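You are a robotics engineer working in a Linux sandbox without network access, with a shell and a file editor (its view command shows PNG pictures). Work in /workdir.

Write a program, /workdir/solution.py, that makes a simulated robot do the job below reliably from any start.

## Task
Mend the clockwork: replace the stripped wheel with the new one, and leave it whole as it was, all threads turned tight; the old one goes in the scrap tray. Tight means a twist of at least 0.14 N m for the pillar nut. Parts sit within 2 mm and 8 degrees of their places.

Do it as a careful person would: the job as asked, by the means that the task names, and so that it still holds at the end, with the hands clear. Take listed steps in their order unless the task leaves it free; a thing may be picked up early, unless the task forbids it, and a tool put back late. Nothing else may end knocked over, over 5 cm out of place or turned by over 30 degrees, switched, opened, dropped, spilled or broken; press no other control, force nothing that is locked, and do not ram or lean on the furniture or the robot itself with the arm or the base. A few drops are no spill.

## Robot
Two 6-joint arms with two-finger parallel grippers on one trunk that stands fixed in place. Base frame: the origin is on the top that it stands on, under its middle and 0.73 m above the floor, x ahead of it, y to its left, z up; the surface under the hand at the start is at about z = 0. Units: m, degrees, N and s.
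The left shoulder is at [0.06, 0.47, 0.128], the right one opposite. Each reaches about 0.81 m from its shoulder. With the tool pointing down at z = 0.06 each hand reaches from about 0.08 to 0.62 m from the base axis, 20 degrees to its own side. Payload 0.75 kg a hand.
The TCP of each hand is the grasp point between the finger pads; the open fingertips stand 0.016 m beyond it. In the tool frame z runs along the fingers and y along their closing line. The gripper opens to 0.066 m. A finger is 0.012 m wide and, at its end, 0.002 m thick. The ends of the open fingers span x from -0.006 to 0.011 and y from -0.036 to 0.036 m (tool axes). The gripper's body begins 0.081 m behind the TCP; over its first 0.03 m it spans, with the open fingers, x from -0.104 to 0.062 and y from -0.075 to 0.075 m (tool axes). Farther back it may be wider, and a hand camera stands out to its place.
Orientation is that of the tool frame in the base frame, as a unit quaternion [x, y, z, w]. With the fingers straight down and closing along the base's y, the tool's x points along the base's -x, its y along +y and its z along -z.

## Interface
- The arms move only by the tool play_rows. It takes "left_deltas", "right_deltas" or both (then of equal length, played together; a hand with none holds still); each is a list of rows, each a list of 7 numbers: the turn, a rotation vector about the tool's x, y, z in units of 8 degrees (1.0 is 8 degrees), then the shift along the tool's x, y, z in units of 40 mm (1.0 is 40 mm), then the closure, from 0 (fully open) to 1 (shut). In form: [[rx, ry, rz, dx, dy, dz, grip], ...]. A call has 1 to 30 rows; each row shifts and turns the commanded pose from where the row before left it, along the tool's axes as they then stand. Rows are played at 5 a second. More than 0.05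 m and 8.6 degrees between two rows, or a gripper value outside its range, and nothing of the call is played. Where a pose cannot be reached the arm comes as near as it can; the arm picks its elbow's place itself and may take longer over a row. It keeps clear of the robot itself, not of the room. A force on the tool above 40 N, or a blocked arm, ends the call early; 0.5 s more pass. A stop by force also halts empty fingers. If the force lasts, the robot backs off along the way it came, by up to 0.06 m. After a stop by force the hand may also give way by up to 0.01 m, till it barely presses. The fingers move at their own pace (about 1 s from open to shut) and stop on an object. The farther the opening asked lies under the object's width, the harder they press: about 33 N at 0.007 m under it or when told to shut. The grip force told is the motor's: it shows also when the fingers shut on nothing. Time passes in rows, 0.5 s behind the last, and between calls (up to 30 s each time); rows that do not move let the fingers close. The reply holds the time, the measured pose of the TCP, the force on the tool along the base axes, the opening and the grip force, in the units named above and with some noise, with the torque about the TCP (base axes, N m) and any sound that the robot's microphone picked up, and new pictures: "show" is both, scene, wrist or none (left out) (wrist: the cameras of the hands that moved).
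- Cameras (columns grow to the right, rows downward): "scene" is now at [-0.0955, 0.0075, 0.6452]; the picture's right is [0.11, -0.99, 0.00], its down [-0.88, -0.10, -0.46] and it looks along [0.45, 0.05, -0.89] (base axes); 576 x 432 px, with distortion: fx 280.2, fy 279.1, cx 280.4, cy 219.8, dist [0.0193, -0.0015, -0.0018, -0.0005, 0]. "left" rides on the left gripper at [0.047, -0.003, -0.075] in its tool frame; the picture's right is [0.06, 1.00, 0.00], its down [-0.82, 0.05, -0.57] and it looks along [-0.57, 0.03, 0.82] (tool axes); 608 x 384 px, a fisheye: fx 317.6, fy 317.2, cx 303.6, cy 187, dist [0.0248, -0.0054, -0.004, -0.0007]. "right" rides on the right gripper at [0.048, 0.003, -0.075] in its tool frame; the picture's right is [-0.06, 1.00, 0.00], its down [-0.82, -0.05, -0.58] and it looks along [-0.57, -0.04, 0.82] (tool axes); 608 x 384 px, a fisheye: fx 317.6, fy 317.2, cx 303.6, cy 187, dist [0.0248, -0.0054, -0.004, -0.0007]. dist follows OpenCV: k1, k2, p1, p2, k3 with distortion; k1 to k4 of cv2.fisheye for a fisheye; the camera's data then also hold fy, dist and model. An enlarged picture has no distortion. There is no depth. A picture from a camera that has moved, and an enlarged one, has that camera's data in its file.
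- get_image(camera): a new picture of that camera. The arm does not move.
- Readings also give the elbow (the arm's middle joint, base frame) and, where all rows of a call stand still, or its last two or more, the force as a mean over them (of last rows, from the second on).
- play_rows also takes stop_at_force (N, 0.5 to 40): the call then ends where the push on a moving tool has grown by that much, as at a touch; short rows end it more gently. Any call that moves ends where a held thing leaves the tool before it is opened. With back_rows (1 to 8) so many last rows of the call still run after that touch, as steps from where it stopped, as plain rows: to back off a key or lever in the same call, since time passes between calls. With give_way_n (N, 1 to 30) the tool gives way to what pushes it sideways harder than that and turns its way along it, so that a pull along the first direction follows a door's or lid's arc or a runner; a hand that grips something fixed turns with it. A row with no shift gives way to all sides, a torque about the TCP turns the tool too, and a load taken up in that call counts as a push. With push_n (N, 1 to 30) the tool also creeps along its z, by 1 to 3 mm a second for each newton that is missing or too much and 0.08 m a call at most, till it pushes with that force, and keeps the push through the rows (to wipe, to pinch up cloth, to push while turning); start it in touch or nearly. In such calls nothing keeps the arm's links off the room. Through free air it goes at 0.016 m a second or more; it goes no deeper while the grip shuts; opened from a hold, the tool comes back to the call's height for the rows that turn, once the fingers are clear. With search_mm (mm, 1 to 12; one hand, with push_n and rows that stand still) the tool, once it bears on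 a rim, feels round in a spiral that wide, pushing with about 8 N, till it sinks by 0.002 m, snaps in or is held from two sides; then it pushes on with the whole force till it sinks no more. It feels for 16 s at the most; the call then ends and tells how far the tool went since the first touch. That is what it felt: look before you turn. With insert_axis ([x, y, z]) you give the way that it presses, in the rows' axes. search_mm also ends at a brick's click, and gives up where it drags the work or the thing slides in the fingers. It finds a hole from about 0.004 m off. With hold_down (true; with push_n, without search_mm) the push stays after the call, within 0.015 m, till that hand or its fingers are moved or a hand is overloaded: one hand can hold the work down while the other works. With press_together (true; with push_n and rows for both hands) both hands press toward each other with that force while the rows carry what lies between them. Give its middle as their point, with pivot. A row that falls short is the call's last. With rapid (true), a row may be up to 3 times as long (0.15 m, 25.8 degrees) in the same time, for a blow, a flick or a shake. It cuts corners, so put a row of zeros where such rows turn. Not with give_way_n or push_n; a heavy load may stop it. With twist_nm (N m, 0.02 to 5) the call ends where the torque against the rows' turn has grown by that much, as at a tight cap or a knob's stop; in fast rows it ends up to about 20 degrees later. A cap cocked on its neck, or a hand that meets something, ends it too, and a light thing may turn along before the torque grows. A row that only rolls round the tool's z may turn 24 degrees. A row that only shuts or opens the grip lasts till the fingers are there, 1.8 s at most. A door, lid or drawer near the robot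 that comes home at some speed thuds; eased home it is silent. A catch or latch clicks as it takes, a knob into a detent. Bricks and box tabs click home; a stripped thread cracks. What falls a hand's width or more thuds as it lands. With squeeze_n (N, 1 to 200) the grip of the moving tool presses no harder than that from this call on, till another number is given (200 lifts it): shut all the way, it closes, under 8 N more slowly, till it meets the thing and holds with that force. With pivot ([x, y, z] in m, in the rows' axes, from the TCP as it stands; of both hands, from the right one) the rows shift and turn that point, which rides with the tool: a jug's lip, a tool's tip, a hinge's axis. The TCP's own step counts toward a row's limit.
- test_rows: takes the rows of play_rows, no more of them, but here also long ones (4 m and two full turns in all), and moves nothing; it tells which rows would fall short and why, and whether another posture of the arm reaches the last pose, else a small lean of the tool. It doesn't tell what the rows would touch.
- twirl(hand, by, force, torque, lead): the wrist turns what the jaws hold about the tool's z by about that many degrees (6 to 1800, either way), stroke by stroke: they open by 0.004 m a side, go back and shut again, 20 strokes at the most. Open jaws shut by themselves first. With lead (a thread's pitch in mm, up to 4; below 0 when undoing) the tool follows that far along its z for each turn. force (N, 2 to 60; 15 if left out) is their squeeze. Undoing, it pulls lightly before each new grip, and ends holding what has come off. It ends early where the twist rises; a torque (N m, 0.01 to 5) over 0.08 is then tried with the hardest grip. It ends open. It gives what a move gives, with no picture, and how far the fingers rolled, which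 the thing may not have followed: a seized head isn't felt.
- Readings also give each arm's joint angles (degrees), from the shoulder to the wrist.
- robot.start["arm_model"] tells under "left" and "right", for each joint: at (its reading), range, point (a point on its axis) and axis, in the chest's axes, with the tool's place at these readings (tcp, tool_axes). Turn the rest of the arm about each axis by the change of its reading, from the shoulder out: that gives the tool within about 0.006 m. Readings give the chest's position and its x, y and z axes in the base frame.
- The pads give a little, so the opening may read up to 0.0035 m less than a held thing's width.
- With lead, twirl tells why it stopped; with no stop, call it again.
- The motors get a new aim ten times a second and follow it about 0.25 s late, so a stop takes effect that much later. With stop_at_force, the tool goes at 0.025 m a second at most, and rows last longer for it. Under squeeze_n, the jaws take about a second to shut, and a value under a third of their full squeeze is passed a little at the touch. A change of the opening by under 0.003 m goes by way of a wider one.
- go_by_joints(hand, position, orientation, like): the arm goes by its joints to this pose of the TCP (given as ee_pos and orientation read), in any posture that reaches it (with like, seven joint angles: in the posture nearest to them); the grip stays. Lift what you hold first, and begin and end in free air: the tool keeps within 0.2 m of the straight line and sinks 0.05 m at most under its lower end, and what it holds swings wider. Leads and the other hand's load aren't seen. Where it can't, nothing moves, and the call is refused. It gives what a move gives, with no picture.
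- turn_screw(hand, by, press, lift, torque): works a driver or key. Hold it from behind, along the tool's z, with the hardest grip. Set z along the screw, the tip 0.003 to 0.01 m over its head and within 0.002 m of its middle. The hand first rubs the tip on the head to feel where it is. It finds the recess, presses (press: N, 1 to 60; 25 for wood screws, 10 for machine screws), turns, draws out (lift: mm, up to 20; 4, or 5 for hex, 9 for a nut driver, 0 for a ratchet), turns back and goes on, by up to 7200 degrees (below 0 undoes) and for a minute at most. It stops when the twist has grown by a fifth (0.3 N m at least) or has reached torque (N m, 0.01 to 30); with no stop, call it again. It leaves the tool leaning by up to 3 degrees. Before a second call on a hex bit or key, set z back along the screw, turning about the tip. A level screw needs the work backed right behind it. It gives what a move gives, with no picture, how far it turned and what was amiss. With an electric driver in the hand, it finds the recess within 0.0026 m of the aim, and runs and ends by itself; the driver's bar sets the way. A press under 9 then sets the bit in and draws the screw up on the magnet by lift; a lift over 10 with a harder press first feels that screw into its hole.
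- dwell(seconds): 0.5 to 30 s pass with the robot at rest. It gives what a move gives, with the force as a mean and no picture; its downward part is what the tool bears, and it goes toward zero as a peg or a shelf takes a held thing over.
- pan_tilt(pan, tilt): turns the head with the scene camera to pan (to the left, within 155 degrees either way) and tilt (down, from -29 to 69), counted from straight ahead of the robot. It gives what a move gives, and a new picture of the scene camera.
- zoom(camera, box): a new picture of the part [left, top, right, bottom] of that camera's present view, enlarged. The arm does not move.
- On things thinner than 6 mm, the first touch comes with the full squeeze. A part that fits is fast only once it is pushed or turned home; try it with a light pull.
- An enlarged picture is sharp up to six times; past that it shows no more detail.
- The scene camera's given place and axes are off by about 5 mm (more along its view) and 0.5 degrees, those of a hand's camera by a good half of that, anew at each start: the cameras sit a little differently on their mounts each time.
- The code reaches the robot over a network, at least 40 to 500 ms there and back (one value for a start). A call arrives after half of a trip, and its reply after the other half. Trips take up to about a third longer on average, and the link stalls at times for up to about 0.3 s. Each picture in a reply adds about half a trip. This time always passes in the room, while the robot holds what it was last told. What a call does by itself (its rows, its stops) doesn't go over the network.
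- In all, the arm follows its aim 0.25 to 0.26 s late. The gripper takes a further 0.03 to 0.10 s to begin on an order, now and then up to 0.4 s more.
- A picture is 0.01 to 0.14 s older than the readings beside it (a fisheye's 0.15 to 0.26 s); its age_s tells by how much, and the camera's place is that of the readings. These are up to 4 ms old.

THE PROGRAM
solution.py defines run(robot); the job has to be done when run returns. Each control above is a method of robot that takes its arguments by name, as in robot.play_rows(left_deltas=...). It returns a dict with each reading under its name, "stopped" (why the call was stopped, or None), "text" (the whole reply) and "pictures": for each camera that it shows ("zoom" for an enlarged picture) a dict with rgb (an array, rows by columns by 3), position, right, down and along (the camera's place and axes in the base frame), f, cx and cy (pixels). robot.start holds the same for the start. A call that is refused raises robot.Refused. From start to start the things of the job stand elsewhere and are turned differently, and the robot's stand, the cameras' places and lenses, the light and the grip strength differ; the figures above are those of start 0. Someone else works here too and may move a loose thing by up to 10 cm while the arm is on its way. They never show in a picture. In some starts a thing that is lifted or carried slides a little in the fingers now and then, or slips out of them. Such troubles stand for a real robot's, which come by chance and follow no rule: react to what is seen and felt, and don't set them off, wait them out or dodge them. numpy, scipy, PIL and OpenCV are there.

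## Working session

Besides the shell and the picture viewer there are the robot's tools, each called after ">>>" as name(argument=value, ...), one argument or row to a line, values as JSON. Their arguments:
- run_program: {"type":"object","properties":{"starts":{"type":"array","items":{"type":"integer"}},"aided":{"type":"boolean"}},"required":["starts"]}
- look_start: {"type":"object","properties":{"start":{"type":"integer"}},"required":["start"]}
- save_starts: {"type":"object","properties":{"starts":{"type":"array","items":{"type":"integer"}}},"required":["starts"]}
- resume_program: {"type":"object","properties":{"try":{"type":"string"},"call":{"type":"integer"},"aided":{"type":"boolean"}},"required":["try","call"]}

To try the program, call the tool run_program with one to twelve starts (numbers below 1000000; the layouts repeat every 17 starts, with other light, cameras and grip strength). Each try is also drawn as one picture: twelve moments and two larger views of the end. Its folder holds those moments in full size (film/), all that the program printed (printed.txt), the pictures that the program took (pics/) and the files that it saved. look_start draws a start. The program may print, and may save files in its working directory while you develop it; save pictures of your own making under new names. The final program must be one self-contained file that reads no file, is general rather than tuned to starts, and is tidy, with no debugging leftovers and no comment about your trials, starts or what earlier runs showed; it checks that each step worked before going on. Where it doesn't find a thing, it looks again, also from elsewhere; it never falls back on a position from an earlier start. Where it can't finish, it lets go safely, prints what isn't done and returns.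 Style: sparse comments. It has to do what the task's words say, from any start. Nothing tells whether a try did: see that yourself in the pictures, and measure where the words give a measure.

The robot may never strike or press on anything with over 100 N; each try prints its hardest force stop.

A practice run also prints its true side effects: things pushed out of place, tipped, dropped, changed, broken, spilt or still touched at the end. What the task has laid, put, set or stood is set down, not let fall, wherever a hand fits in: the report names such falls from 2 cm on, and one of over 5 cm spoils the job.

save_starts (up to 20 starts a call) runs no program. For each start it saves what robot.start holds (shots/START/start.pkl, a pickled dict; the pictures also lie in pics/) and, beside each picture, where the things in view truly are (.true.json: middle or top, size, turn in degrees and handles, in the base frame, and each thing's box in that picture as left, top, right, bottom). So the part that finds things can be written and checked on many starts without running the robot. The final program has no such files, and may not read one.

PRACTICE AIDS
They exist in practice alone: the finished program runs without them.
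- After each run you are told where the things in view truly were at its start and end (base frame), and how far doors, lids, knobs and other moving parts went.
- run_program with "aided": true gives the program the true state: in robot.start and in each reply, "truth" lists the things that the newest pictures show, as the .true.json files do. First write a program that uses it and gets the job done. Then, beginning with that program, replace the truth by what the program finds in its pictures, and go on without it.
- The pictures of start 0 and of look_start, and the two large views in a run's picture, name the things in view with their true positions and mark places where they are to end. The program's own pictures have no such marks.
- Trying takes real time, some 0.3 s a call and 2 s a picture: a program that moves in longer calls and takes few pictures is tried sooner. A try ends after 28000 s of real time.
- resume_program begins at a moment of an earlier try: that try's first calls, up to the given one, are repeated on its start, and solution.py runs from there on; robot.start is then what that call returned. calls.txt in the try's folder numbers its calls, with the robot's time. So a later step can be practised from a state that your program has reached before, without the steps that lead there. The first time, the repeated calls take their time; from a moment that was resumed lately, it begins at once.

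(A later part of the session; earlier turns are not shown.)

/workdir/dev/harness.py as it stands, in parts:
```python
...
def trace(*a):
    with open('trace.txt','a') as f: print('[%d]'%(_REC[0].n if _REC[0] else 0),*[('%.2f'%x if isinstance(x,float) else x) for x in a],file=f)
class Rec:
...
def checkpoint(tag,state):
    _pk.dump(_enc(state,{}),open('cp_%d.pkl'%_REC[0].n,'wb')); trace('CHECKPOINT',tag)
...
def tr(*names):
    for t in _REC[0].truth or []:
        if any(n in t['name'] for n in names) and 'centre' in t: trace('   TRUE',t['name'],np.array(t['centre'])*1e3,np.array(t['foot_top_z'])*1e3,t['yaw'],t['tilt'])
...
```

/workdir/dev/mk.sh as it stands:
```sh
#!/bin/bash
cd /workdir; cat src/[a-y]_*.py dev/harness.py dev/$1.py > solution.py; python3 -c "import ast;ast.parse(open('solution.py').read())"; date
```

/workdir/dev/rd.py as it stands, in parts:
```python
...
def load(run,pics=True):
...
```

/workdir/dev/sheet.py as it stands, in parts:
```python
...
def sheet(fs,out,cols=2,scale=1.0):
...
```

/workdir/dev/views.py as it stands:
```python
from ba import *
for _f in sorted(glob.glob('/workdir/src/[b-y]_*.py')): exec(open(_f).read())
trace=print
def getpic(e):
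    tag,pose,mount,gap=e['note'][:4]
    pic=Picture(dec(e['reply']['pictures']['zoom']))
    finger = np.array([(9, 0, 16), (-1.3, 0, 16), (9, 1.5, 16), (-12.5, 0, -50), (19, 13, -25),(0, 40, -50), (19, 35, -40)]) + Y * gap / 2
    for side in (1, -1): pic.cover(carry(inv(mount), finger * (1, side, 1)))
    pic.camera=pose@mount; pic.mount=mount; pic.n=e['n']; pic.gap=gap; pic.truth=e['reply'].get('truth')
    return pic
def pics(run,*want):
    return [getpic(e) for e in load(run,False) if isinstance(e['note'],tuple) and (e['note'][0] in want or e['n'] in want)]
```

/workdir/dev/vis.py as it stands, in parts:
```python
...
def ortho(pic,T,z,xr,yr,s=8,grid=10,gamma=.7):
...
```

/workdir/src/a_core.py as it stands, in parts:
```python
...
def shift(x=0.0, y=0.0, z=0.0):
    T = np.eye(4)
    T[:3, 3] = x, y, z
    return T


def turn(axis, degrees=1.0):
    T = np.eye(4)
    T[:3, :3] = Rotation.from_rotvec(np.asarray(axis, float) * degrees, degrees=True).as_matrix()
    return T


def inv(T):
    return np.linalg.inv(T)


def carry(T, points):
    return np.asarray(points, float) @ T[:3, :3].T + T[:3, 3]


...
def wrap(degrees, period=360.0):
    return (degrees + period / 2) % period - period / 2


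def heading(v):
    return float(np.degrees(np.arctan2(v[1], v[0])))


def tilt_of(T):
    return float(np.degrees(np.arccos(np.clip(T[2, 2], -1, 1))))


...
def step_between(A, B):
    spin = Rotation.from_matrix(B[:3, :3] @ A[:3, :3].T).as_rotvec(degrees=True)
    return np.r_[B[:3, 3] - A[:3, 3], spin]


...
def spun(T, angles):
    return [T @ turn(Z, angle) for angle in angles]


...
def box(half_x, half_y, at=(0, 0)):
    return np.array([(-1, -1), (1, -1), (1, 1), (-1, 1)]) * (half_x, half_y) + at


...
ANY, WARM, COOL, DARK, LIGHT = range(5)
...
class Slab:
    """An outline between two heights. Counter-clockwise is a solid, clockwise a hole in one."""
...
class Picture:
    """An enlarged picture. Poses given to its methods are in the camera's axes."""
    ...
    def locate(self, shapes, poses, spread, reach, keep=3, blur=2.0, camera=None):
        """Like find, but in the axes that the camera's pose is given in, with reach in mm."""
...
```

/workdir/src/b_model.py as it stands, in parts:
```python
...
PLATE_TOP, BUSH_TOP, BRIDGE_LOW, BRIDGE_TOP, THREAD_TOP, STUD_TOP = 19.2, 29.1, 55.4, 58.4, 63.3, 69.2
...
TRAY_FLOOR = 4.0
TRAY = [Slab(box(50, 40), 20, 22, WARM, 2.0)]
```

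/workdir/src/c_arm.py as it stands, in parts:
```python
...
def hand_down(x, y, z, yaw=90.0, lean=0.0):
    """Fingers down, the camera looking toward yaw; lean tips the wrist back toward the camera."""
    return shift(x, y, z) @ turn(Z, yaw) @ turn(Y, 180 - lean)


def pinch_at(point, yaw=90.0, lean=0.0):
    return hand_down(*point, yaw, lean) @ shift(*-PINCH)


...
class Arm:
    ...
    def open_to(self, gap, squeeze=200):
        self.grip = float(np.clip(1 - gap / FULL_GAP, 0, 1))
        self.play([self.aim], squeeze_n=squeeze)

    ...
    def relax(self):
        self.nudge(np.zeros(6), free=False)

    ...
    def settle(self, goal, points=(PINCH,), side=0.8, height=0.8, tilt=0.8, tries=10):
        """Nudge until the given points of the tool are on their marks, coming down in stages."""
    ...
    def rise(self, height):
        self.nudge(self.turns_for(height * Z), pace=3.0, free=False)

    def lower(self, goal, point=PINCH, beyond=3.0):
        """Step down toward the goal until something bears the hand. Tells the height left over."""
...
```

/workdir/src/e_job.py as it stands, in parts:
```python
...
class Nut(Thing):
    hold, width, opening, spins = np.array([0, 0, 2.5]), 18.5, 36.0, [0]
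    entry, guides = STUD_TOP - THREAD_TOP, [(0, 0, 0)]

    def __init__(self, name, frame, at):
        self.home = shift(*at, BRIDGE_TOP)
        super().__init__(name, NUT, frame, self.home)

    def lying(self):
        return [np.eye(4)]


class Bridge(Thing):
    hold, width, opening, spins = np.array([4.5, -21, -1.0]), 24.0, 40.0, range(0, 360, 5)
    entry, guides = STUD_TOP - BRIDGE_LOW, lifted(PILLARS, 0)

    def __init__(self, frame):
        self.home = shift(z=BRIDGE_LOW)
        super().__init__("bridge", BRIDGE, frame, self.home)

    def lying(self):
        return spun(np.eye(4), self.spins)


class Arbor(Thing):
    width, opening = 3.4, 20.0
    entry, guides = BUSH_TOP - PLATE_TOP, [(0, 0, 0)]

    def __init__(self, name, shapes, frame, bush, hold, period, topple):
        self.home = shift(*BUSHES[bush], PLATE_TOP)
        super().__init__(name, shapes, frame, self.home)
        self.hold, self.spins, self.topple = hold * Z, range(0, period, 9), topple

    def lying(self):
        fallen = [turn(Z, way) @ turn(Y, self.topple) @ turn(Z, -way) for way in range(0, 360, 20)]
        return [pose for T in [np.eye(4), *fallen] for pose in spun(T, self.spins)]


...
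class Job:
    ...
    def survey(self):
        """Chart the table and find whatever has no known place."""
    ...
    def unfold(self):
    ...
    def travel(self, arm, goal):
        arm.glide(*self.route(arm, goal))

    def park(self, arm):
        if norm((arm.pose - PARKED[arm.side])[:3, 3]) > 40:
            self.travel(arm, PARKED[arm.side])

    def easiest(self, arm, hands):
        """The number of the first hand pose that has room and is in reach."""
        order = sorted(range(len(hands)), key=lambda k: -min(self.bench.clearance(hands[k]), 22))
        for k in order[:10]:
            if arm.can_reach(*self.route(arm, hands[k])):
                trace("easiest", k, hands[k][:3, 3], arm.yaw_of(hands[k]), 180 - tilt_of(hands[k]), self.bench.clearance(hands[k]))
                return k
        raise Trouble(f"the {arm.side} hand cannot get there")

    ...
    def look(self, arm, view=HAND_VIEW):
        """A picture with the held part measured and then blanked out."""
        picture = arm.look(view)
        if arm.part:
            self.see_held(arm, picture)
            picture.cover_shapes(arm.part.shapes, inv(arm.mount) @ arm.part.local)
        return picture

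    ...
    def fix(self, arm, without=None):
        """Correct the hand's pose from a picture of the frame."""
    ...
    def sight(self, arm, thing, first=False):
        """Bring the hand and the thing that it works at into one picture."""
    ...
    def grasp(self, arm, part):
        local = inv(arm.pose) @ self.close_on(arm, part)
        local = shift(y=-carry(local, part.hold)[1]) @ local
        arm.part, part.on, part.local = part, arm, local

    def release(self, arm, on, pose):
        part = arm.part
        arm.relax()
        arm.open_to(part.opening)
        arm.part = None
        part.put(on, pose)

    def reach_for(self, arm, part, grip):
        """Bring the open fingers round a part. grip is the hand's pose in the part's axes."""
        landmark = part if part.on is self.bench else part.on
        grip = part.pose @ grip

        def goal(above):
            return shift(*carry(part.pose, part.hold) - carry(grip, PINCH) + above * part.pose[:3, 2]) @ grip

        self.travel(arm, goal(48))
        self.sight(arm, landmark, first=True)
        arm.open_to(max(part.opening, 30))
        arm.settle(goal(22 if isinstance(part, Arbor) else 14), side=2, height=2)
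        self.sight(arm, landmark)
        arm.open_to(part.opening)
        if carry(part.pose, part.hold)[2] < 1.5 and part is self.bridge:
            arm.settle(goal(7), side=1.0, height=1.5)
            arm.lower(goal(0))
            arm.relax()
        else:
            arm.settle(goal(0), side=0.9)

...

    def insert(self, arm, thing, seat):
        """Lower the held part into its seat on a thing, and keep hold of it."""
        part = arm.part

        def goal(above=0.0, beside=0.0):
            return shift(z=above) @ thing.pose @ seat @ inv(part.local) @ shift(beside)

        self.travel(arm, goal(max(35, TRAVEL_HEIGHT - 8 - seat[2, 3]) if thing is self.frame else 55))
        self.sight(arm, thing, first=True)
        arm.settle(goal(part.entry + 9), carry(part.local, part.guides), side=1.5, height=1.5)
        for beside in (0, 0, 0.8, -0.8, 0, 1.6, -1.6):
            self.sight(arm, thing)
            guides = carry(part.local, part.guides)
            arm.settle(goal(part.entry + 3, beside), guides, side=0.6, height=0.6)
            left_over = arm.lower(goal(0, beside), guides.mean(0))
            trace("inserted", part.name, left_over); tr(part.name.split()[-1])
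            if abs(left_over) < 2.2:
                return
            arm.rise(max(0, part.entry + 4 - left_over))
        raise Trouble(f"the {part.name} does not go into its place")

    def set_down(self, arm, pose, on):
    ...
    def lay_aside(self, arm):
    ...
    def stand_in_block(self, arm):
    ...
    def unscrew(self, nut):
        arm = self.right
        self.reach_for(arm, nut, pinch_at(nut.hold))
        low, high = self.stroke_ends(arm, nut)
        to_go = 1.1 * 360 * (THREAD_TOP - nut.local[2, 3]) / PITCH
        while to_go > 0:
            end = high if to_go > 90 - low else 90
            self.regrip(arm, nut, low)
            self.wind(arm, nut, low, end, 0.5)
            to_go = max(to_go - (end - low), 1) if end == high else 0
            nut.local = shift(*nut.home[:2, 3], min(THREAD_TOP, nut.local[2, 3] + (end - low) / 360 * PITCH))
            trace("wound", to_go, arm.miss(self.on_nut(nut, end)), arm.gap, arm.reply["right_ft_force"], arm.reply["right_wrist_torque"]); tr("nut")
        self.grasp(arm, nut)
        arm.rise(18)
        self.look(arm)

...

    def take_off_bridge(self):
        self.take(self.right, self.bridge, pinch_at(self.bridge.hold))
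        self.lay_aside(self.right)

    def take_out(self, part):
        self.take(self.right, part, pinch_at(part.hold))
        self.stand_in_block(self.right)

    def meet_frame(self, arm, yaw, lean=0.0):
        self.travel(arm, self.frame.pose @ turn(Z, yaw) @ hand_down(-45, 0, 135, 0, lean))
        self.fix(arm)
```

>>> run_program(
  starts=[19,23,24,28,29,31,32,33],
  aided=true,
)

```text
start 19: the program ran to its end; ended at 43 s after 20 calls; force stops 0; side effects: none; picture: runs/016_start19/film.png
truly, at the start (base frame, m): new wheel middle [0.075, -0.086, 0.021], turned -53.0 degrees; fourth wheel middle [0.18, -0.056, 0.04], turned -90.0 degrees; escape wheel middle [0.172, -0.074, 0.04], turned -90.0 degrees; blue anchor middle [0.173, -0.089, 0.04], turned -90.0 degrees; train bridge middle [0.163, -0.074, 0.057], turned -90.0 degrees; pillar nut middle [0.145, -0.037, 0.063], turned -90.0 degrees; pillar nut middle [0.179, -0.111, 0.063], turned -90.0 degrees; stripped wheel middle [0.171, -0.035, 0.04], turned -90.0 degrees; scrap tray top [0.036, 0.138, 0.004], turned -92.0 degrees; brass frame middle [0.171, -0.035, 0.043], turned -90.0 degrees; leaflet middle [0.308, 0.308, 0.133], turned -91.0 degrees; arbor block middle [0.116, -0.305, 0.009], turned -124.0 degrees; bridge rest middle [0.152, 0.232, 0.007], turned -120.0 degrees; scrap tray middle [0.036, 0.138, 0.011], turned -92.0 degrees
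truly, at the end (base frame, m): new wheel middle [0.075, -0.086, 0.021], turned -53.0 degrees; fourth wheel middle [0.18, -0.056, 0.04], turned -90.0 degrees; escape wheel middle [0.172, -0.074, 0.04], turned -90.0 degrees; blue anchor middle [0.173, -0.089, 0.04], turned -90.0 degrees; train bridge middle [0.163, -0.074, 0.057], turned -90.0 degrees; pillar nut middle [0.145, -0.037, 0.063], turned -90.0 degrees; pillar nut middle [0.179, -0.111, 0.063], turned -90.0 degrees; stripped wheel middle [0.171, -0.035, 0.04], turned -90.0 degrees; scrap tray top [0.036, 0.138, 0.004], turned -92.0 degrees; leaflet middle [0.308, 0.308, 0.133], turned -91.0 degrees; arbor block middle [0.116, -0.305, 0.009], turned -124.0 degrees; bridge rest middle [0.152, 0.232, 0.007], turned -120.0 degrees; scrap tray middle [0.036, 0.138, 0.011], turned -92.0 degrees; brass frame middle [0.171, -0.035, 0.043], turned -90.0 degrees

start 23: the program ran to its end; ended at 50 s after 26 calls; force stops 0; side effects: none; picture: runs/016_start23/film.png
truly, at the start (base frame, m): new wheel middle [0.33, -0.028, 0.021], turned -138.0 degrees; fourth wheel middle [0.13, -0.006, 0.04], turned -90.0 degrees; escape wheel middle [0.122, -0.024, 0.04], turned -90.0 degrees; blue anchor middle [0.123, -0.039, 0.04], turned -90.0 degrees; train bridge middle [0.113, -0.024, 0.057], turned -90.0 degrees; pillar nut middle [0.095, 0.013, 0.063], turned -90.0 degrees; pillar nut middle [0.129, -0.061, 0.063], turned -90.0 degrees; stripped wheel middle [0.121, 0.015, 0.04], turned -90.0 degrees; scrap tray top [0.008, 0.265, 0.004], turned -71.0 degrees; leaflet middle [0.275, 0.342, 0.133], turned -93.0 degrees; brass frame middle [0.121, 0.015, 0.043], turned -90.0 degrees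; bridge rest middle [0.029, 0.133, 0.007], turned -106.0 degrees; scrap tray middle [0.008, 0.265, 0.011], turned -71.0 degrees; arbor block middle [0.19, -0.268, 0.009], turned -84.0 degrees
truly, at the end (base frame, m): new wheel middle [0.33, -0.028, 0.021], turned -138.0 degrees; fourth wheel middle [0.13, -0.006, 0.04], turned -90.0 degrees; escape wheel middle [0.122, -0.024, 0.04], turned -90.0 degrees; blue anchor middle [0.123, -0.039, 0.04], turned -90.0 degrees; train bridge middle [0.113, -0.024, 0.057], turned -90.0 degrees; pillar nut middle [0.095, 0.013, 0.063], turned -90.0 degrees; pillar nut middle [0.129, -0.061, 0.063], turned -90.0 degrees; stripped wheel middle [0.121, 0.015, 0.04], turned -90.0 degrees; scrap tray top [0.008, 0.265, 0.004], turned -71.0 degrees; leaflet middle [0.275, 0.342, 0.133], turned -93.0 degrees; arbor block middle [0.19, -0.268, 0.009], turned -84.0 degrees; scrap tray middle [0.008, 0.265, 0.011], turned -71.0 degrees; bridge rest middle [0.029, 0.133, 0.007], turned -106.0 degrees; brass frame middle [0.121, 0.015, 0.043], turned -90.0 degrees

start 24: the program ran to its end; ended at 44 s after 20 calls; force stops 0; side effects: none; picture: runs/016_start24/film.png
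truly, at the start (base frame, m): new wheel middle [0.167, -0.152, 0.021], turned -49.0 degrees; fourth wheel middle [0.18, 0.044, 0.04], turned -90.0 degrees; escape wheel middle [0.172, 0.026, 0.04], turned -90.0 degrees; blue anchor middle [0.173, 0.011, 0.04], turned -90.0 degrees; train bridge middle [0.163, 0.026, 0.057], turned -90.0 degrees; pillar nut middle [0.145, 0.063, 0.063], turned -90.0 degrees; pillar nut middle [0.179, -0.011, 0.063], turned -90.0 degrees; stripped wheel middle [0.171, 0.065, 0.04], turned -90.0 degrees; scrap tray top [0.076, 0.292, 0.004], turned -98.0 degrees; leaflet middle [0.335, 0.347, 0.133], turned -88.0 degrees; brass frame middle [0.171, 0.065, 0.043], turned -90.0 degrees; scrap tray middle [0.076, 0.292, 0.011], turned -98.0 degrees; bridge rest middle [0.055, 0.163, 0.007], turned -121.0 degrees; arbor block middle [0.031, -0.171, 0.009], turned -85.0 degrees
truly, at the end (base frame, m): new wheel middle [0.167, -0.152, 0.021], turned -49.0 degrees; fourth wheel middle [0.18, 0.044, 0.04], turned -90.0 degrees; escape wheel middle [0.172, 0.026, 0.04], turned -90.0 degrees; blue anchor middle [0.173, 0.011, 0.04], turned -90.0 degrees; train bridge middle [0.163, 0.026, 0.057], turned -90.0 degrees; pillar nut middle [0.145, 0.063, 0.063], turned -90.0 degrees; pillar nut middle [0.179, -0.011, 0.063], turned -90.0 degrees; stripped wheel middle [0.171, 0.065, 0.04], turned -90.0 degrees; scrap tray top [0.076, 0.292, 0.004], turned -98.0 degrees; scrap tray middle [0.076, 0.292, 0.011], turned -98.0 degrees; leaflet middle [0.335, 0.347, 0.133], turned -88.0 degrees; bridge rest middle [0.055, 0.163, 0.007], turned -121.0 degrees; arbor block middle [0.031, -0.171, 0.009], turned -85.0 degrees; brass frame middle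 [0.171, 0.065, 0.043], turned -90.0 degrees

start 28: the program ran to its end; ended at 45 s after 20 calls; force stops 0; side effects: none; picture: runs/016_start28/film.png
truly, at the start (base frame, m): new wheel middle [0.077, -0.252, 0.017], turned 92.0 degrees; fourth wheel middle [0.18, 0.044, 0.04], turned -90.0 degrees; escape wheel middle [0.172, 0.026, 0.04], turned -90.0 degrees; blue anchor middle [0.173, 0.011, 0.04], turned -90.0 degrees; train bridge middle [0.163, 0.026, 0.057], turned -90.0 degrees; pillar nut middle [0.145, 0.063, 0.063], turned -90.0 degrees; pillar nut middle [0.179, -0.011, 0.063], turned -90.0 degrees; stripped wheel middle [0.171, 0.065, 0.04], turned -90.0 degrees; scrap tray top [0.035, 0.285, 0.004], turned -119.0 degrees; leaflet middle [0.321, 0.396, 0.133], turned -90.0 degrees; brass frame middle [0.171, 0.065, 0.043], turned -90.0 degrees; bridge rest middle [0.166, 0.288, 0.007], turned -66.0 degrees; arbor block middle [0.11, -0.183, 0.009], turned -53.0 degrees; scrap tray middle [0.035, 0.285, 0.011], turned -119.0 degrees
truly, at the end (base frame, m): new wheel middle [0.077, -0.252, 0.017], turned 92.0 degrees; fourth wheel middle [0.18, 0.044, 0.04], turned -90.0 degrees; escape wheel middle [0.172, 0.026, 0.04], turned -90.0 degrees; blue anchor middle [0.173, 0.011, 0.04], turned -90.0 degrees; train bridge middle [0.163, 0.026, 0.057], turned -90.0 degrees; pillar nut middle [0.145, 0.063, 0.063], turned -90.0 degrees; pillar nut middle [0.179, -0.011, 0.063], turned -90.0 degrees; stripped wheel middle [0.171, 0.065, 0.04], turned -90.0 degrees; scrap tray top [0.035, 0.285, 0.004], turned -119.0 degrees; bridge rest middle [0.166, 0.288, 0.007], turned -66.0 degrees; leaflet middle [0.321, 0.396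, 0.133], turned -90.0 degrees; scrap tray middle [0.035, 0.285, 0.011], turned -119.0 degrees; arbor block middle [0.11, -0.183, 0.009], turned -53.0 degrees; brass frame middle [0.171, 0.065, 0.043], turned -90.0 degrees

start 29: the program crashed; ended at 12 s after 12 calls; force stops 0; side effects: none; picture: runs/016_start29/film.png
truly, at the start (base frame, m): new wheel middle [0.084, -0.022, 0.021], turned -6.0 degrees; fourth wheel middle [0.18, 0.044, 0.04], turned -90.0 degrees; escape wheel middle [0.172, 0.026, 0.04], turned -90.0 degrees; blue anchor middle [0.173, 0.011, 0.04], turned -90.0 degrees; train bridge middle [0.163, 0.026, 0.057], turned -90.0 degrees; pillar nut middle [0.145, 0.063, 0.063], turned -90.0 degrees; pillar nut middle [0.179, -0.011, 0.063], turned -90.0 degrees; stripped wheel middle [0.171, 0.065, 0.04], turned -90.0 degrees; scrap tray top [0.062, 0.27, 0.004], turned -63.0 degrees; leaflet middle [0.327, 0.407, 0.133], turned -87.0 degrees; bridge rest middle [0.173, 0.25, 0.007], turned -95.0 degrees; brass frame middle [0.171, 0.065, 0.043], turned -90.0 degrees; scrap tray middle [0.062, 0.27, 0.011], turned -63.0 degrees
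truly, at the end (base frame, m): new wheel middle [0.084, -0.022, 0.021], turned -6.0 degrees; fourth wheel middle [0.18, 0.044, 0.04], turned -90.0 degrees; escape wheel middle [0.172, 0.026, 0.04], turned -90.0 degrees; blue anchor middle [0.173, 0.011, 0.04], turned -90.0 degrees; train bridge middle [0.163, 0.026, 0.057], turned -90.0 degrees; pillar nut middle [0.145, 0.063, 0.063], turned -90.0 degrees; pillar nut middle [0.179, -0.011, 0.063], turned -90.0 degrees; stripped wheel middle [0.171, 0.065, 0.04], turned -90.0 degrees; scrap tray top [0.062, 0.27, 0.004], turned -63.0 degrees; leaflet middle [0.327, 0.407, 0.133], turned -87.0 degrees; bridge rest middle [0.173, 0.25, 0.007], turned -95.0 degrees; brass frame middle [0.171, 0.065, 0.043], turned -90.0 degrees; scrap tray middle [0.062, 0.27, 0.011], turned -63.0 degrees
Traceback (most recent call last):
  File "solution.py", line 1294, in run
    j.survey(); tr('brass frame','block','tray','new wheel'); trace('wall',j.bench.wall)
    ~~~~~~~~^^
  File "solution.py", line 957, in survey
    raise missing
  File "solution.py", line 950, in survey
    self.find_oblong(self.tray, (83, 103), red=True)
    ~~~~~~~~~~~~~~~~^^^^^^^^^^^^^^^^^^^^^^^^^^^^^^^^
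  File "solution.py", line 923, in find_oblong
    raise Trouble(f"the {thing.name} is not in sight")
<run_path>.Trouble: the scrap tray is not in sight

start 31: the program ran to its end; ended at 46 s after 20 calls; force stops 0; side effects: none; picture: runs/016_start31/film.png
truly, at the start (base frame, m): new wheel middle [0.038, -0.196, 0.021], turned 18.0 degrees; fourth wheel middle [0.18, -0.106, 0.04], turned -90.0 degrees; escape wheel middle [0.172, -0.124, 0.04], turned -90.0 degrees; blue anchor middle [0.173, -0.139, 0.04], turned -90.0 degrees; train bridge middle [0.163, -0.124, 0.057], turned -90.0 degrees; pillar nut middle [0.145, -0.087, 0.063], turned -90.0 degrees; pillar nut middle [0.179, -0.161, 0.063], turned -90.0 degrees; stripped wheel middle [0.171, -0.085, 0.04], turned -90.0 degrees; scrap tray top [0.034, 0.123, 0.004], turned -115.0 degrees; brass frame middle [0.171, -0.085, 0.043], turned -90.0 degrees; leaflet middle [0.331, 0.202, 0.133], turned -88.0 degrees; bridge rest middle [0.18, 0.166, 0.007], turned -80.0 degrees; arbor block middle [0.176, -0.35, 0.009], turned -102.0 degrees; scrap tray middle [0.034, 0.123, 0.011], turned -115.0 degrees
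truly, at the end (base frame, m): new wheel middle [0.038, -0.196, 0.021], turned 18.0 degrees; fourth wheel middle [0.18, -0.106, 0.04], turned -90.0 degrees; escape wheel middle [0.172, -0.124, 0.04], turned -90.0 degrees; blue anchor middle [0.173, -0.139, 0.04], turned -90.0 degrees; train bridge middle [0.163, -0.124, 0.057], turned -90.0 degrees; pillar nut middle [0.145, -0.087, 0.063], turned -90.0 degrees; pillar nut middle [0.179, -0.161, 0.063], turned -90.0 degrees; stripped wheel middle [0.171, -0.085, 0.04], turned -90.0 degrees; scrap tray top [0.034, 0.123, 0.004], turned -115.0 degrees; leaflet middle [0.331, 0.202, 0.133], turned -88.0 degrees; arbor block middle [0.176, -0.35, 0.009], turned -102.0 degrees; bridge rest middle [0.18, 0.166, 0.007], turned -80.0 degrees; scrap tray middle [0.034, 0.123, 0.011], turned -115.0 degrees; brass frame middle [0.171, -0.085, 0.043], turned -90.0 degrees

start 32: the program ran to its end; ended at 53 s after 20 calls; force stops 0; side effects: none; picture: runs/016_start32/film.png
truly, at the start (base frame, m): new wheel middle [0.142, -0.199, 0.021], turned 118.0 degrees; fourth wheel middle [0.13, -0.056, 0.04], turned -90.0 degrees; escape wheel middle [0.122, -0.074, 0.04], turned -90.0 degrees; blue anchor middle [0.123, -0.089, 0.04], turned -90.0 degrees; train bridge middle [0.113, -0.074, 0.057], turned -90.0 degrees; pillar nut middle [0.095, -0.037, 0.063], turned -90.0 degrees; pillar nut middle [0.129, -0.111, 0.063], turned -90.0 degrees; stripped wheel middle [0.121, -0.035, 0.04], turned -90.0 degrees; scrap tray top [0.005, 0.204, 0.004], turned -89.0 degrees; leaflet middle [0.283, 0.312, 0.133], turned -92.0 degrees; arbor block middle [0.012, -0.198, 0.009], turned -95.0 degrees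; brass frame middle [0.121, -0.035, 0.043], turned -90.0 degrees
truly, at the end (base frame, m): new wheel middle [0.142, -0.199, 0.021], turned 118.0 degrees; fourth wheel middle [0.13, -0.056, 0.04], turned -90.0 degrees; escape wheel middle [0.122, -0.074, 0.04], turned -90.0 degrees; blue anchor middle [0.123, -0.089, 0.04], turned -90.0 degrees; train bridge middle [0.113, -0.074, 0.057], turned -90.0 degrees; pillar nut middle [0.095, -0.037, 0.063], turned -90.0 degrees; pillar nut middle [0.129, -0.111, 0.063], turned -90.0 degrees; stripped wheel middle [0.121, -0.035, 0.04], turned -90.0 degrees; scrap tray top [0.005, 0.204, 0.004], turned -89.0 degrees; leaflet middle [0.283, 0.312, 0.133], turned -92.0 degrees; arbor block middle [0.012, -0.198, 0.009], turned -95.0 degrees; scrap tray middle [0.005, 0.204, 0.011], turned -89.0 degrees; bridge rest middle [0.133, 0.135, 0.007], turned -100.0 degrees; brass frame middle [0.121, -0.035, 0.043], turned -90.0 degrees

start 33: the program ran to its end; ended at 42 s after 23 calls; force stops 0; side effects: none; picture: runs/016_start33/film.png
truly, at the start (base frame, m): new wheel middle [0.035, -0.094, 0.021], turned -121.0 degrees; fourth wheel middle [0.18, -0.056, 0.04], turned -90.0 degrees; escape wheel middle [0.172, -0.074, 0.04], turned -90.0 degrees; blue anchor middle [0.173, -0.089, 0.04], turned -90.0 degrees; train bridge middle [0.163, -0.074, 0.057], turned -90.0 degrees; pillar nut middle [0.145, -0.037, 0.063], turned -90.0 degrees; pillar nut middle [0.179, -0.111, 0.063], turned -90.0 degrees; stripped wheel middle [0.171, -0.035, 0.04], turned -90.0 degrees; scrap tray top [0.074, 0.172, 0.004], turned -57.0 degrees; brass frame middle [0.171, -0.035, 0.043], turned -90.0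 degrees; arbor block middle [0.244, -0.315, 0.009], turned -127.0 degrees; bridge rest middle [0.185, 0.212, 0.007], turned -107.0 degrees; leaflet middle [0.351, 0.305, 0.133], turned -90.0 degrees; scrap tray middle [0.074, 0.172, 0.011], turned -57.0 degrees
truly, at the end (base frame, m): new wheel middle [0.035, -0.094, 0.021], turned -121.0 degrees; fourth wheel middle [0.18, -0.056, 0.04], turned -90.0 degrees; escape wheel middle [0.172, -0.074, 0.04], turned -90.0 degrees; blue anchor middle [0.173, -0.089, 0.04], turned -90.0 degrees; train bridge middle [0.163, -0.074, 0.057], turned -90.0 degrees; pillar nut middle [0.145, -0.037, 0.063], turned -90.0 degrees; pillar nut middle [0.179, -0.111, 0.063], turned -90.0 degrees; stripped wheel middle [0.171, -0.035, 0.04], turned -90.0 degrees; scrap tray top [0.074, 0.172, 0.004], turned -57.0 degrees; leaflet middle [0.351, 0.305, 0.133], turned -90.0 degrees; bridge rest middle [0.185, 0.212, 0.007], turned -107.0 degrees; arbor block middle [0.244, -0.315, 0.009], turned -127.0 degrees; scrap tray middle [0.074, 0.172, 0.011], turned -57.0 degrees; brass frame middle [0.171, -0.035, 0.043], turned -90.0 degrees
```

```bash
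cd /workdir; for d in runs/016*; do echo $d; grep -v "glide\|TRUE.*\(frame\|tray\|block\)\|parked" $d/trace.txt | cut -c1-130; done
```

```text
runs/016_start19
[3] oblong frame 0.68 [165.49 -31.26  -2.54] 0.65 0.66
[5] oblong block 0.88 [ 113.12 -301.44    1.83] -33.29 0.32
[6] oblong scrap tray 0.40 [ 36.33 131.15  -1.53] 177.95 0.11
[7] part new wheel [146.09 237.28] 0.17 [145.59 268.1   -0.12] 55.34 37.81
[8] part new wheel [ 74.87 -84.84] 0.81 [ 70.06 -83.59  -0.67] 37.80 0.08
[8]    TRUE new wheel [ 75. -86.  21.] [ 0. 41.] -53.00 0
[8] wall 442.00
[8] start [ 312.7 -277.7  272.7] [280.1  69.2 277.5]
[16] fix 0.69 [-2.95  3.78  0.22 -0.16 -1.48  3.9 ]
[19] fix 0.68 [-3.96  6.78 -2.86  0.95 -0.52 -0.28]
runs/016_start23
[3] oblong frame 0.71 [126.31  15.34  -0.1 ] -0.08 0.51
[5] oblong block 0.90 [ 193.87 -267.83    2.13] 5.81 0.20
[6] oblong scrap tray 0.35 [ 24.37 256.2   -1.65] -161.51 0.32
[9] oblong scrap tray 0.32 [ 23.11 256.97   1.82] -161.99 0.22
[12] oblong scrap tray 0.42 [ 22.41 258.52  -0.04] -161.46 0.34
[13] part new wheel [ 34.3  136.93] 0.19 [ 47.09 160.71   0.06] 77.03 35.04
[14] part new wheel [345.73 -26.63] 0.78 [335.05 -26.24  -0.02] 42.26 0.25
[14]    TRUE new wheel [330. -28.  21.] [ 0. 41.] -138.00 0
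[14] wall 398.00
[14] start [ 226.6 -640.7  220.2] [241.8 158.4 226.8]
[22] fix 0.72 [16.03 -0.46 -0.95 -2.06 -4.84  3.29]
[25] fix 0.65 [ 2.87 -2.38 -0.98 -0.16 -1.4  -1.87]
runs/016_start24
[3] oblong frame 0.67 [178.88  65.32  -2.62] 0.19 0.09
[5] oblong block 0.88 [  39.09 -170.99    0.13] 4.91 0.11
[6] oblong scrap tray 0.40 [ 87.31 278.42  13.28] -8.31 0.47
[7] part new wheel [ 64.04 164.63] 0.17 [ 61.28 194.2   -0.09] 54.76 38.31
[8] part new wheel [ 183.24 -154.48] 0.83 [ 176.04 -151.92   -0.33] 41.44 0.14
[8]    TRUE new wheel [ 167. -152.   21.] [ 0. 41.] -49.00 0
[8] wall 452.00
[8] start [284.9 -38.5 259.7] [298.2 294.2 267.3]
[16] fix 0.72 [11.46  3.59 -2.03 -0.61 -3.84  5.47]
[19] fix 0.63 [-4.29 -7.1   7.17 -5.32  1.93  3.82]
runs/016_start28
[3] oblong frame 0.70 [172.49  65.17   6.11] 0.07 0.26
[5] oblong block 0.91 [ 111.59 -182.79    0.92] -143.16 0.12
[6] oblong scrap tray 0.38 [ 19.74 278.28  13.09] 151.26 0.45
[7] part new wheel [170.4  291.33] 0.19 [140.23 266.7   -0.07] 94.26 50.12
[8] part new wheel [  81.54 -254.27] 0.57 [  81.76 -240.37   -0.35] -2.49 38.21
[8]    TRUE new wheel [  77. -252.   17.] [-13.  46.] 92.00 38
[8] wall 446.00
[8] start [279.4 -66.8 273.9] [293.2 198.2 226.6]
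[16] fix 0.73 [ 6.94 -4.89  0.54 -1.73 -1.59  2.16]
[19] fix 0.64 [ 9.23  6.91 -2.83  2.49 -0.77  1.72]
runs/016_start29
[3] oblong frame 0.68 [165.54  64.     1.64] -0.30 0.29
[5] oblong block 0.91 [  74.59 -204.9     1.18] -151.52 0.11
[6] oblong scrap tray 0.30 [ 65.95 263.33  -0.69] 26.40 0.09
[9] oblong scrap tray 0.35 [ 66.76 264.6   -0.78] -153.48 0.12
[12] oblong scrap tray 0.33 [ 66.94 261.96  -0.51] -153.27 0.14
runs/016_start31
[3] oblong frame 0.67 [171.43 -85.1    6.14] 0.63 0.28
[5] oblong block 0.88 [ 178.48 -349.28    2.55] 168.25 0.34
[6] oblong scrap tray 0.41 [ 36.71 109.2   -0.1 ] -24.17 0.20
[7] part new wheel [180.67 166.85] 0.12 [209.92 143.19   0.01] 23.33 45.90
[8] part new wheel [  43.75 -201.72] 0.82 [  39.74 -197.84   -0.77] 18.09 0.14
[8]    TRUE new wheel [  38. -196.   21.] [ 0. 41.] 18.00 0
[8] wall 446.00
[8] start [ 247.5 -378.7  325.5] [289.8  -1.3 223.8]
[16] fix 0.75 [ 4.09 -1.67 -2.23 -1.05 -1.21 -1.2 ]
[19] fix 0.66 [-4.66 -7.93 -3.86 -1.09 -2.8   0.67]
runs/016_start32
[3] oblong frame 0.69 [120.24 -36.19  -4.65] 0.09 0.37
[5] oblong block 0.90 [  10.83 -199.11    1.36] 174.78 0.21
[6] oblong scrap tray 0.37 [ 12.64 193.47   0.05] -178.68 0.12
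[7] part new wheel [134.79 135.56] 0.16 [102.2  151.82  -0.07] 77.58 39.81
[8] part new wheel [ 147.55 -204.56] 0.81 [ 141.25 -200.78   -0.2 ] 28.62 0.14
[8]    TRUE new wheel [ 142. -199.   21.] [ 0. 41.] 118.00 0
[8] wall 394.00
[8] start [ 282.7 -309.6  311.5] [227.4 641.5 306.6]
[16] fix 0.74 [-5.93  0.9   1.48  1.05  1.54  2.1 ]
[19] fix 0.65 [-3.41 -4.57  0.32 -1.1  -1.14  2.52]
runs/016_start33
[3] oblong frame 0.69 [179.28 -34.41   5.2 ] 0.10 0.55
[5] oblong block 0.90 [ 252.22 -314.38    2.14] -36.68 0.33
[6] oblong scrap tray 0.33 [ 91.32 167.25  -1.2 ] 32.50 0.15
[9] oblong scrap tray 0.42 [ 90.75 164.03  -0.72] -147.65 0.07
[10] part new wheel [195.   211.47] 0.18 [223.99 229.61  -0.01] 81.43 37.70
[11] part new wheel [ 47.34 -97.61] 0.79 [ 43.24 -96.45  -0.52] 59.26 0.28
[11]    TRUE new wheel [ 35. -94.  21.] [ 0. 41.] -121.00 0
[11] wall 452.00
[11] start [ 301.2 -184.2  250.1] [279.9  68.2 224.9]
[19] fix 0.74 [ 3.88  0.11 -0.    0.98  1.9  -2.1 ]
[22] fix 0.67 [ 9.27 -1.35 -3.19  0.7  -4.3  -0.33]
```

```bash
cd /workdir/dev && cat > t16.py <<'E'
from views import *
ims=[]
for s in (18,20,26,27):
    for e in load('15:%d'%s,False):
        if isinstance(e['note'],tuple) and e['note'][0]=='scrap tray':
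            p=Picture(dec(e['reply']['pictures']['zoom'])); t=[t for t in e['note'][1] if t['name']=='scrap tray' and 'centre' in t][0]
            T=shift(*np.array(t['centre'][:2])*1e3)@turn(Z,t['yaw']+90)
            ims.append(ortho(p,inv(p.read)@T,22,(-60,60),(-70,70),s=3,grid=10,gamma=1))
sheet(ims,'../pics/a.png',4,.9)
E
python t16.py
```

```text
(no output)
```

View /workdir/pics/a.png

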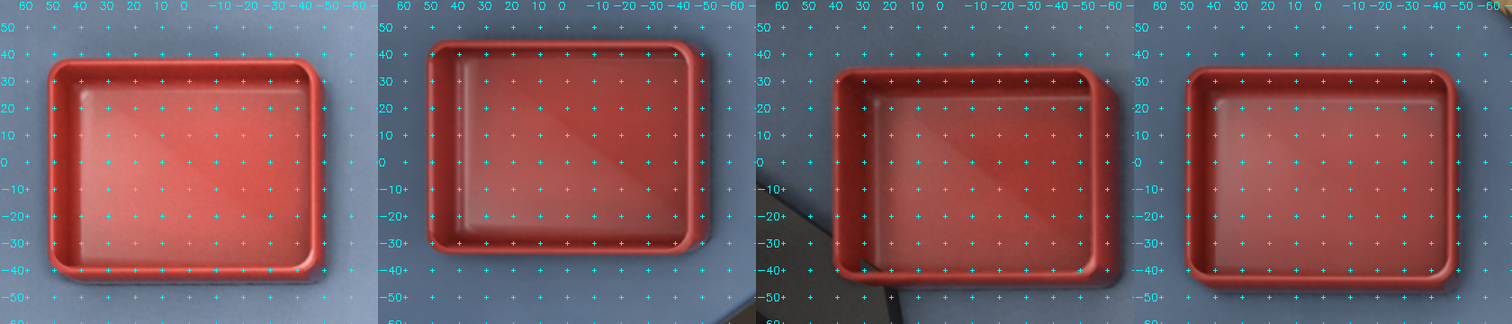

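```bash
cd /workdir && python - <<'E'
p='src/b_model.py'; s=open(p).read()
s=s.replace("Slab(box(50, 40), 20, 22, WARM, 2.0)","Slab(box(39.7, 49.7), 1, 21, WARM, 2.0)")
open(p,'w').write(s)
p='src/e_job.py'; s=open(p).read()
a=s.index('    def reach_for('); b=s.index('    def insert(')
s=s[:a]+'''    def grip_for(self, arm, part):
        """The hand pose for taking a part: square to it and toward the arm's usual yaw, if there is room."""
        usual = 90 if arm is self.right else -90
        options = []
        for yaw in range(0, 360, part.grip_pace):
            for lean in part.leans:
                hand = part.pose @ pinch_at(part.hold, 90 + yaw, lean)
                askew = abs(wrap(heading(hand[:3, 1]) - 90 - usual))
                cost = abs(lean - 1) / 10 + (180 - tilt_of(hand)) / 8 + askew / 60 + 1.5 * (yaw % part.period > 0)
                if abs(hand[2, 1]) < 0.2:
                    options.append((cost, hand))
        hands = [hand for _, hand in sorted(options, key=lambda o: o[0])]
        return hands[self.easiest(arm, hands)]

    def reach_for(self, arm, part):
        """Bring the open fingers round a part."""
        if not arm.fixed:
            self.meet_frame(arm)
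        landmark = part if part.on is self.bench else part.on
        grip = inv(part.pose) @ self.grip_for(arm, part)

        def goal(above):
            return shift(z=above) @ part.pose @ grip

        arm.open_to(max(part.opening, 34))
        self.travel(arm, goal(48 if isinstance(part, Arbor) else 36))
        self.sight(arm, landmark, first=True)
        arm.settle(goal(24 if isinstance(part, Arbor) else 14), side=2, height=2)
        self.sight(arm, landmark)
        arm.open_to(part.opening)
        if part is self.bridge and part.on is self.bench:
            arm.settle(goal(7), side=1.0, height=1.5, tilt=0.5)
            arm.lower(goal(0))
            arm.relax()
        else:
            arm.settle(goal(0), side=0.9)

    def take(self, arm, part):
        self.reach_for(arm, part)
        self.grasp(arm, part)
        arm.rise(16)
        arm.rise(20)
        self.look(arm)

'''+s[b:]
s=s.replace("self.reach_for(arm, nut, pinch_at(nut.hold))","self.reach_for(arm, nut)")
a=s.index('    def take_off_bridge(')
s=s[:a]+'''    def take_off_bridge(self):
        self.take(self.right, self.bridge)
        self.lay_aside(self.right)

    def take_out(self, part):
        self.take(self.right, part)
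        self.stand_in_block(self.right)

    def meet_frame(self, arm):
        yaw, lean = (90, 0) if arm is self.right else (-90, 12)
        self.travel(arm, self.frame.pose @ turn(Z, yaw) @ hand_down(-45, 0, 135, 0, lean))
        self.fix(arm)

    def scrap(self, part):
        arm = self.left
        self.park(self.right)
        self.take(arm, part)
        poses = [hand_down(0, 0, 0, yaw, lean) @ part.local for lean in (0, -12, 12) for yaw in (-90, -60, -30, 0, -130)]
        for pose in poses:
            pose[:3, 3] = carry(self.tray.pose, TRAY_FLOOR * Z)
        place = inv(self.tray.pose) @ poses[self.easiest(arm, [pose @ inv(part.local) for pose in poses])]
        self.travel(arm, shift(z=70) @ self.tray.pose @ place @ inv(part.local))
        self.sight(arm, self.tray, first=True)
        self.set_down(arm, self.tray.pose @ place, self.tray)
        self.park(arm)

    def put_back(self, part):
        arm = self.right
        self.take(arm, part)
        seat = part.home
        if part.period < 360:
            seat = seat @ turn(Z, 180 - heading(inv(part.local)[:3, 1]))
        if isinstance(part, Nut):
            seat = shift(z=THREAD_TOP - BRIDGE_TOP) @ seat
        self.insert(arm, self.frame, seat)
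        self.release(arm, self.frame, self.frame.pose @ seat)
        if not isinstance(part, Nut):
            arm.rise(22)
            arm.open_to(44)
            picture = self.fix(arm, without=part)
            fit = picture.locate(part.shapes, spun(part.pose, range(-20, 21, 5)), (1.5, 1.5, 2, 2, 2, 5), 3)
            trace("check", part.name, fit.score, step_between(part.pose, fit.pose))
'''
s=s.replace('''    hold, width, opening, spins = np.array([0, 0, 2.5]), 18.5, 36.0, [0]
''','''    hold, width, opening = np.array([0, 0, 2.5]), 18.5, 36.0
    period, grip_pace, leans = 15, 15, [0]
''')
s=s.replace('''    hold, width, opening, spins = np.array([4.5, -21, -1.0]), 24.0, 40.0, range(0, 360, 5)
''','''    hold, width, opening = np.array([4.5, -21, -1.0]), 24.0, 40.0
    period, grip_pace, leans = 360, 360, [0]
''')
s=s.replace("return spun(np.eye(4), self.spins)","return spun(np.eye(4), range(0, 360, 5))")
s=s.replace('''    width, opening = 3.4, 20.0
''','''    width, opening = 3.4, 20.0
    grip_pace, leans = 6, [0, 12, -12, 25, -25]
''')
s=s.replace("self.hold, self.spins, self.topple = hold * Z, range(0, period, 9), topple","self.hold, self.period, self.topple = hold * Z, period, topple")
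s=s.replace("spun(T, self.spins)","spun(T, range(0, self.period, 9))")
s=s.replace("for k in order[:10]:","for k in order[:40]:")
open(p,'w').write(s)
E
cat > dev/e10.py <<'E'
def STEPS(j):
    return [(j.take_off_nut,j.nuts[1]),(j.take_off_nut,j.nuts[0]),(j.take_off_bridge,),(j.take_out,j.anchor),(j.take_out,j.escape),(j.take_out,j.fourth),(j.scrap,j.old),
      *[(j.put_back,p) for p in (j.new,j.fourth,j.escape,j.anchor,j.bridge,j.nuts[0])]]
def run(robot):
    robot=Rec(robot)
    j=Job(robot)
    j.survey(); j.unfold()
    for k,(f,*a) in enumerate(STEPS(j)):
        trace('=== STEP',k,f.__name__,[p.name for p in a])
        f(*a)
        tr(*[p.name.split()[-1] for p in a] or ['train'])
        checkpoint(k,j)
E
dev/mk.sh e10
```

```text
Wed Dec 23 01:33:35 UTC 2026
```

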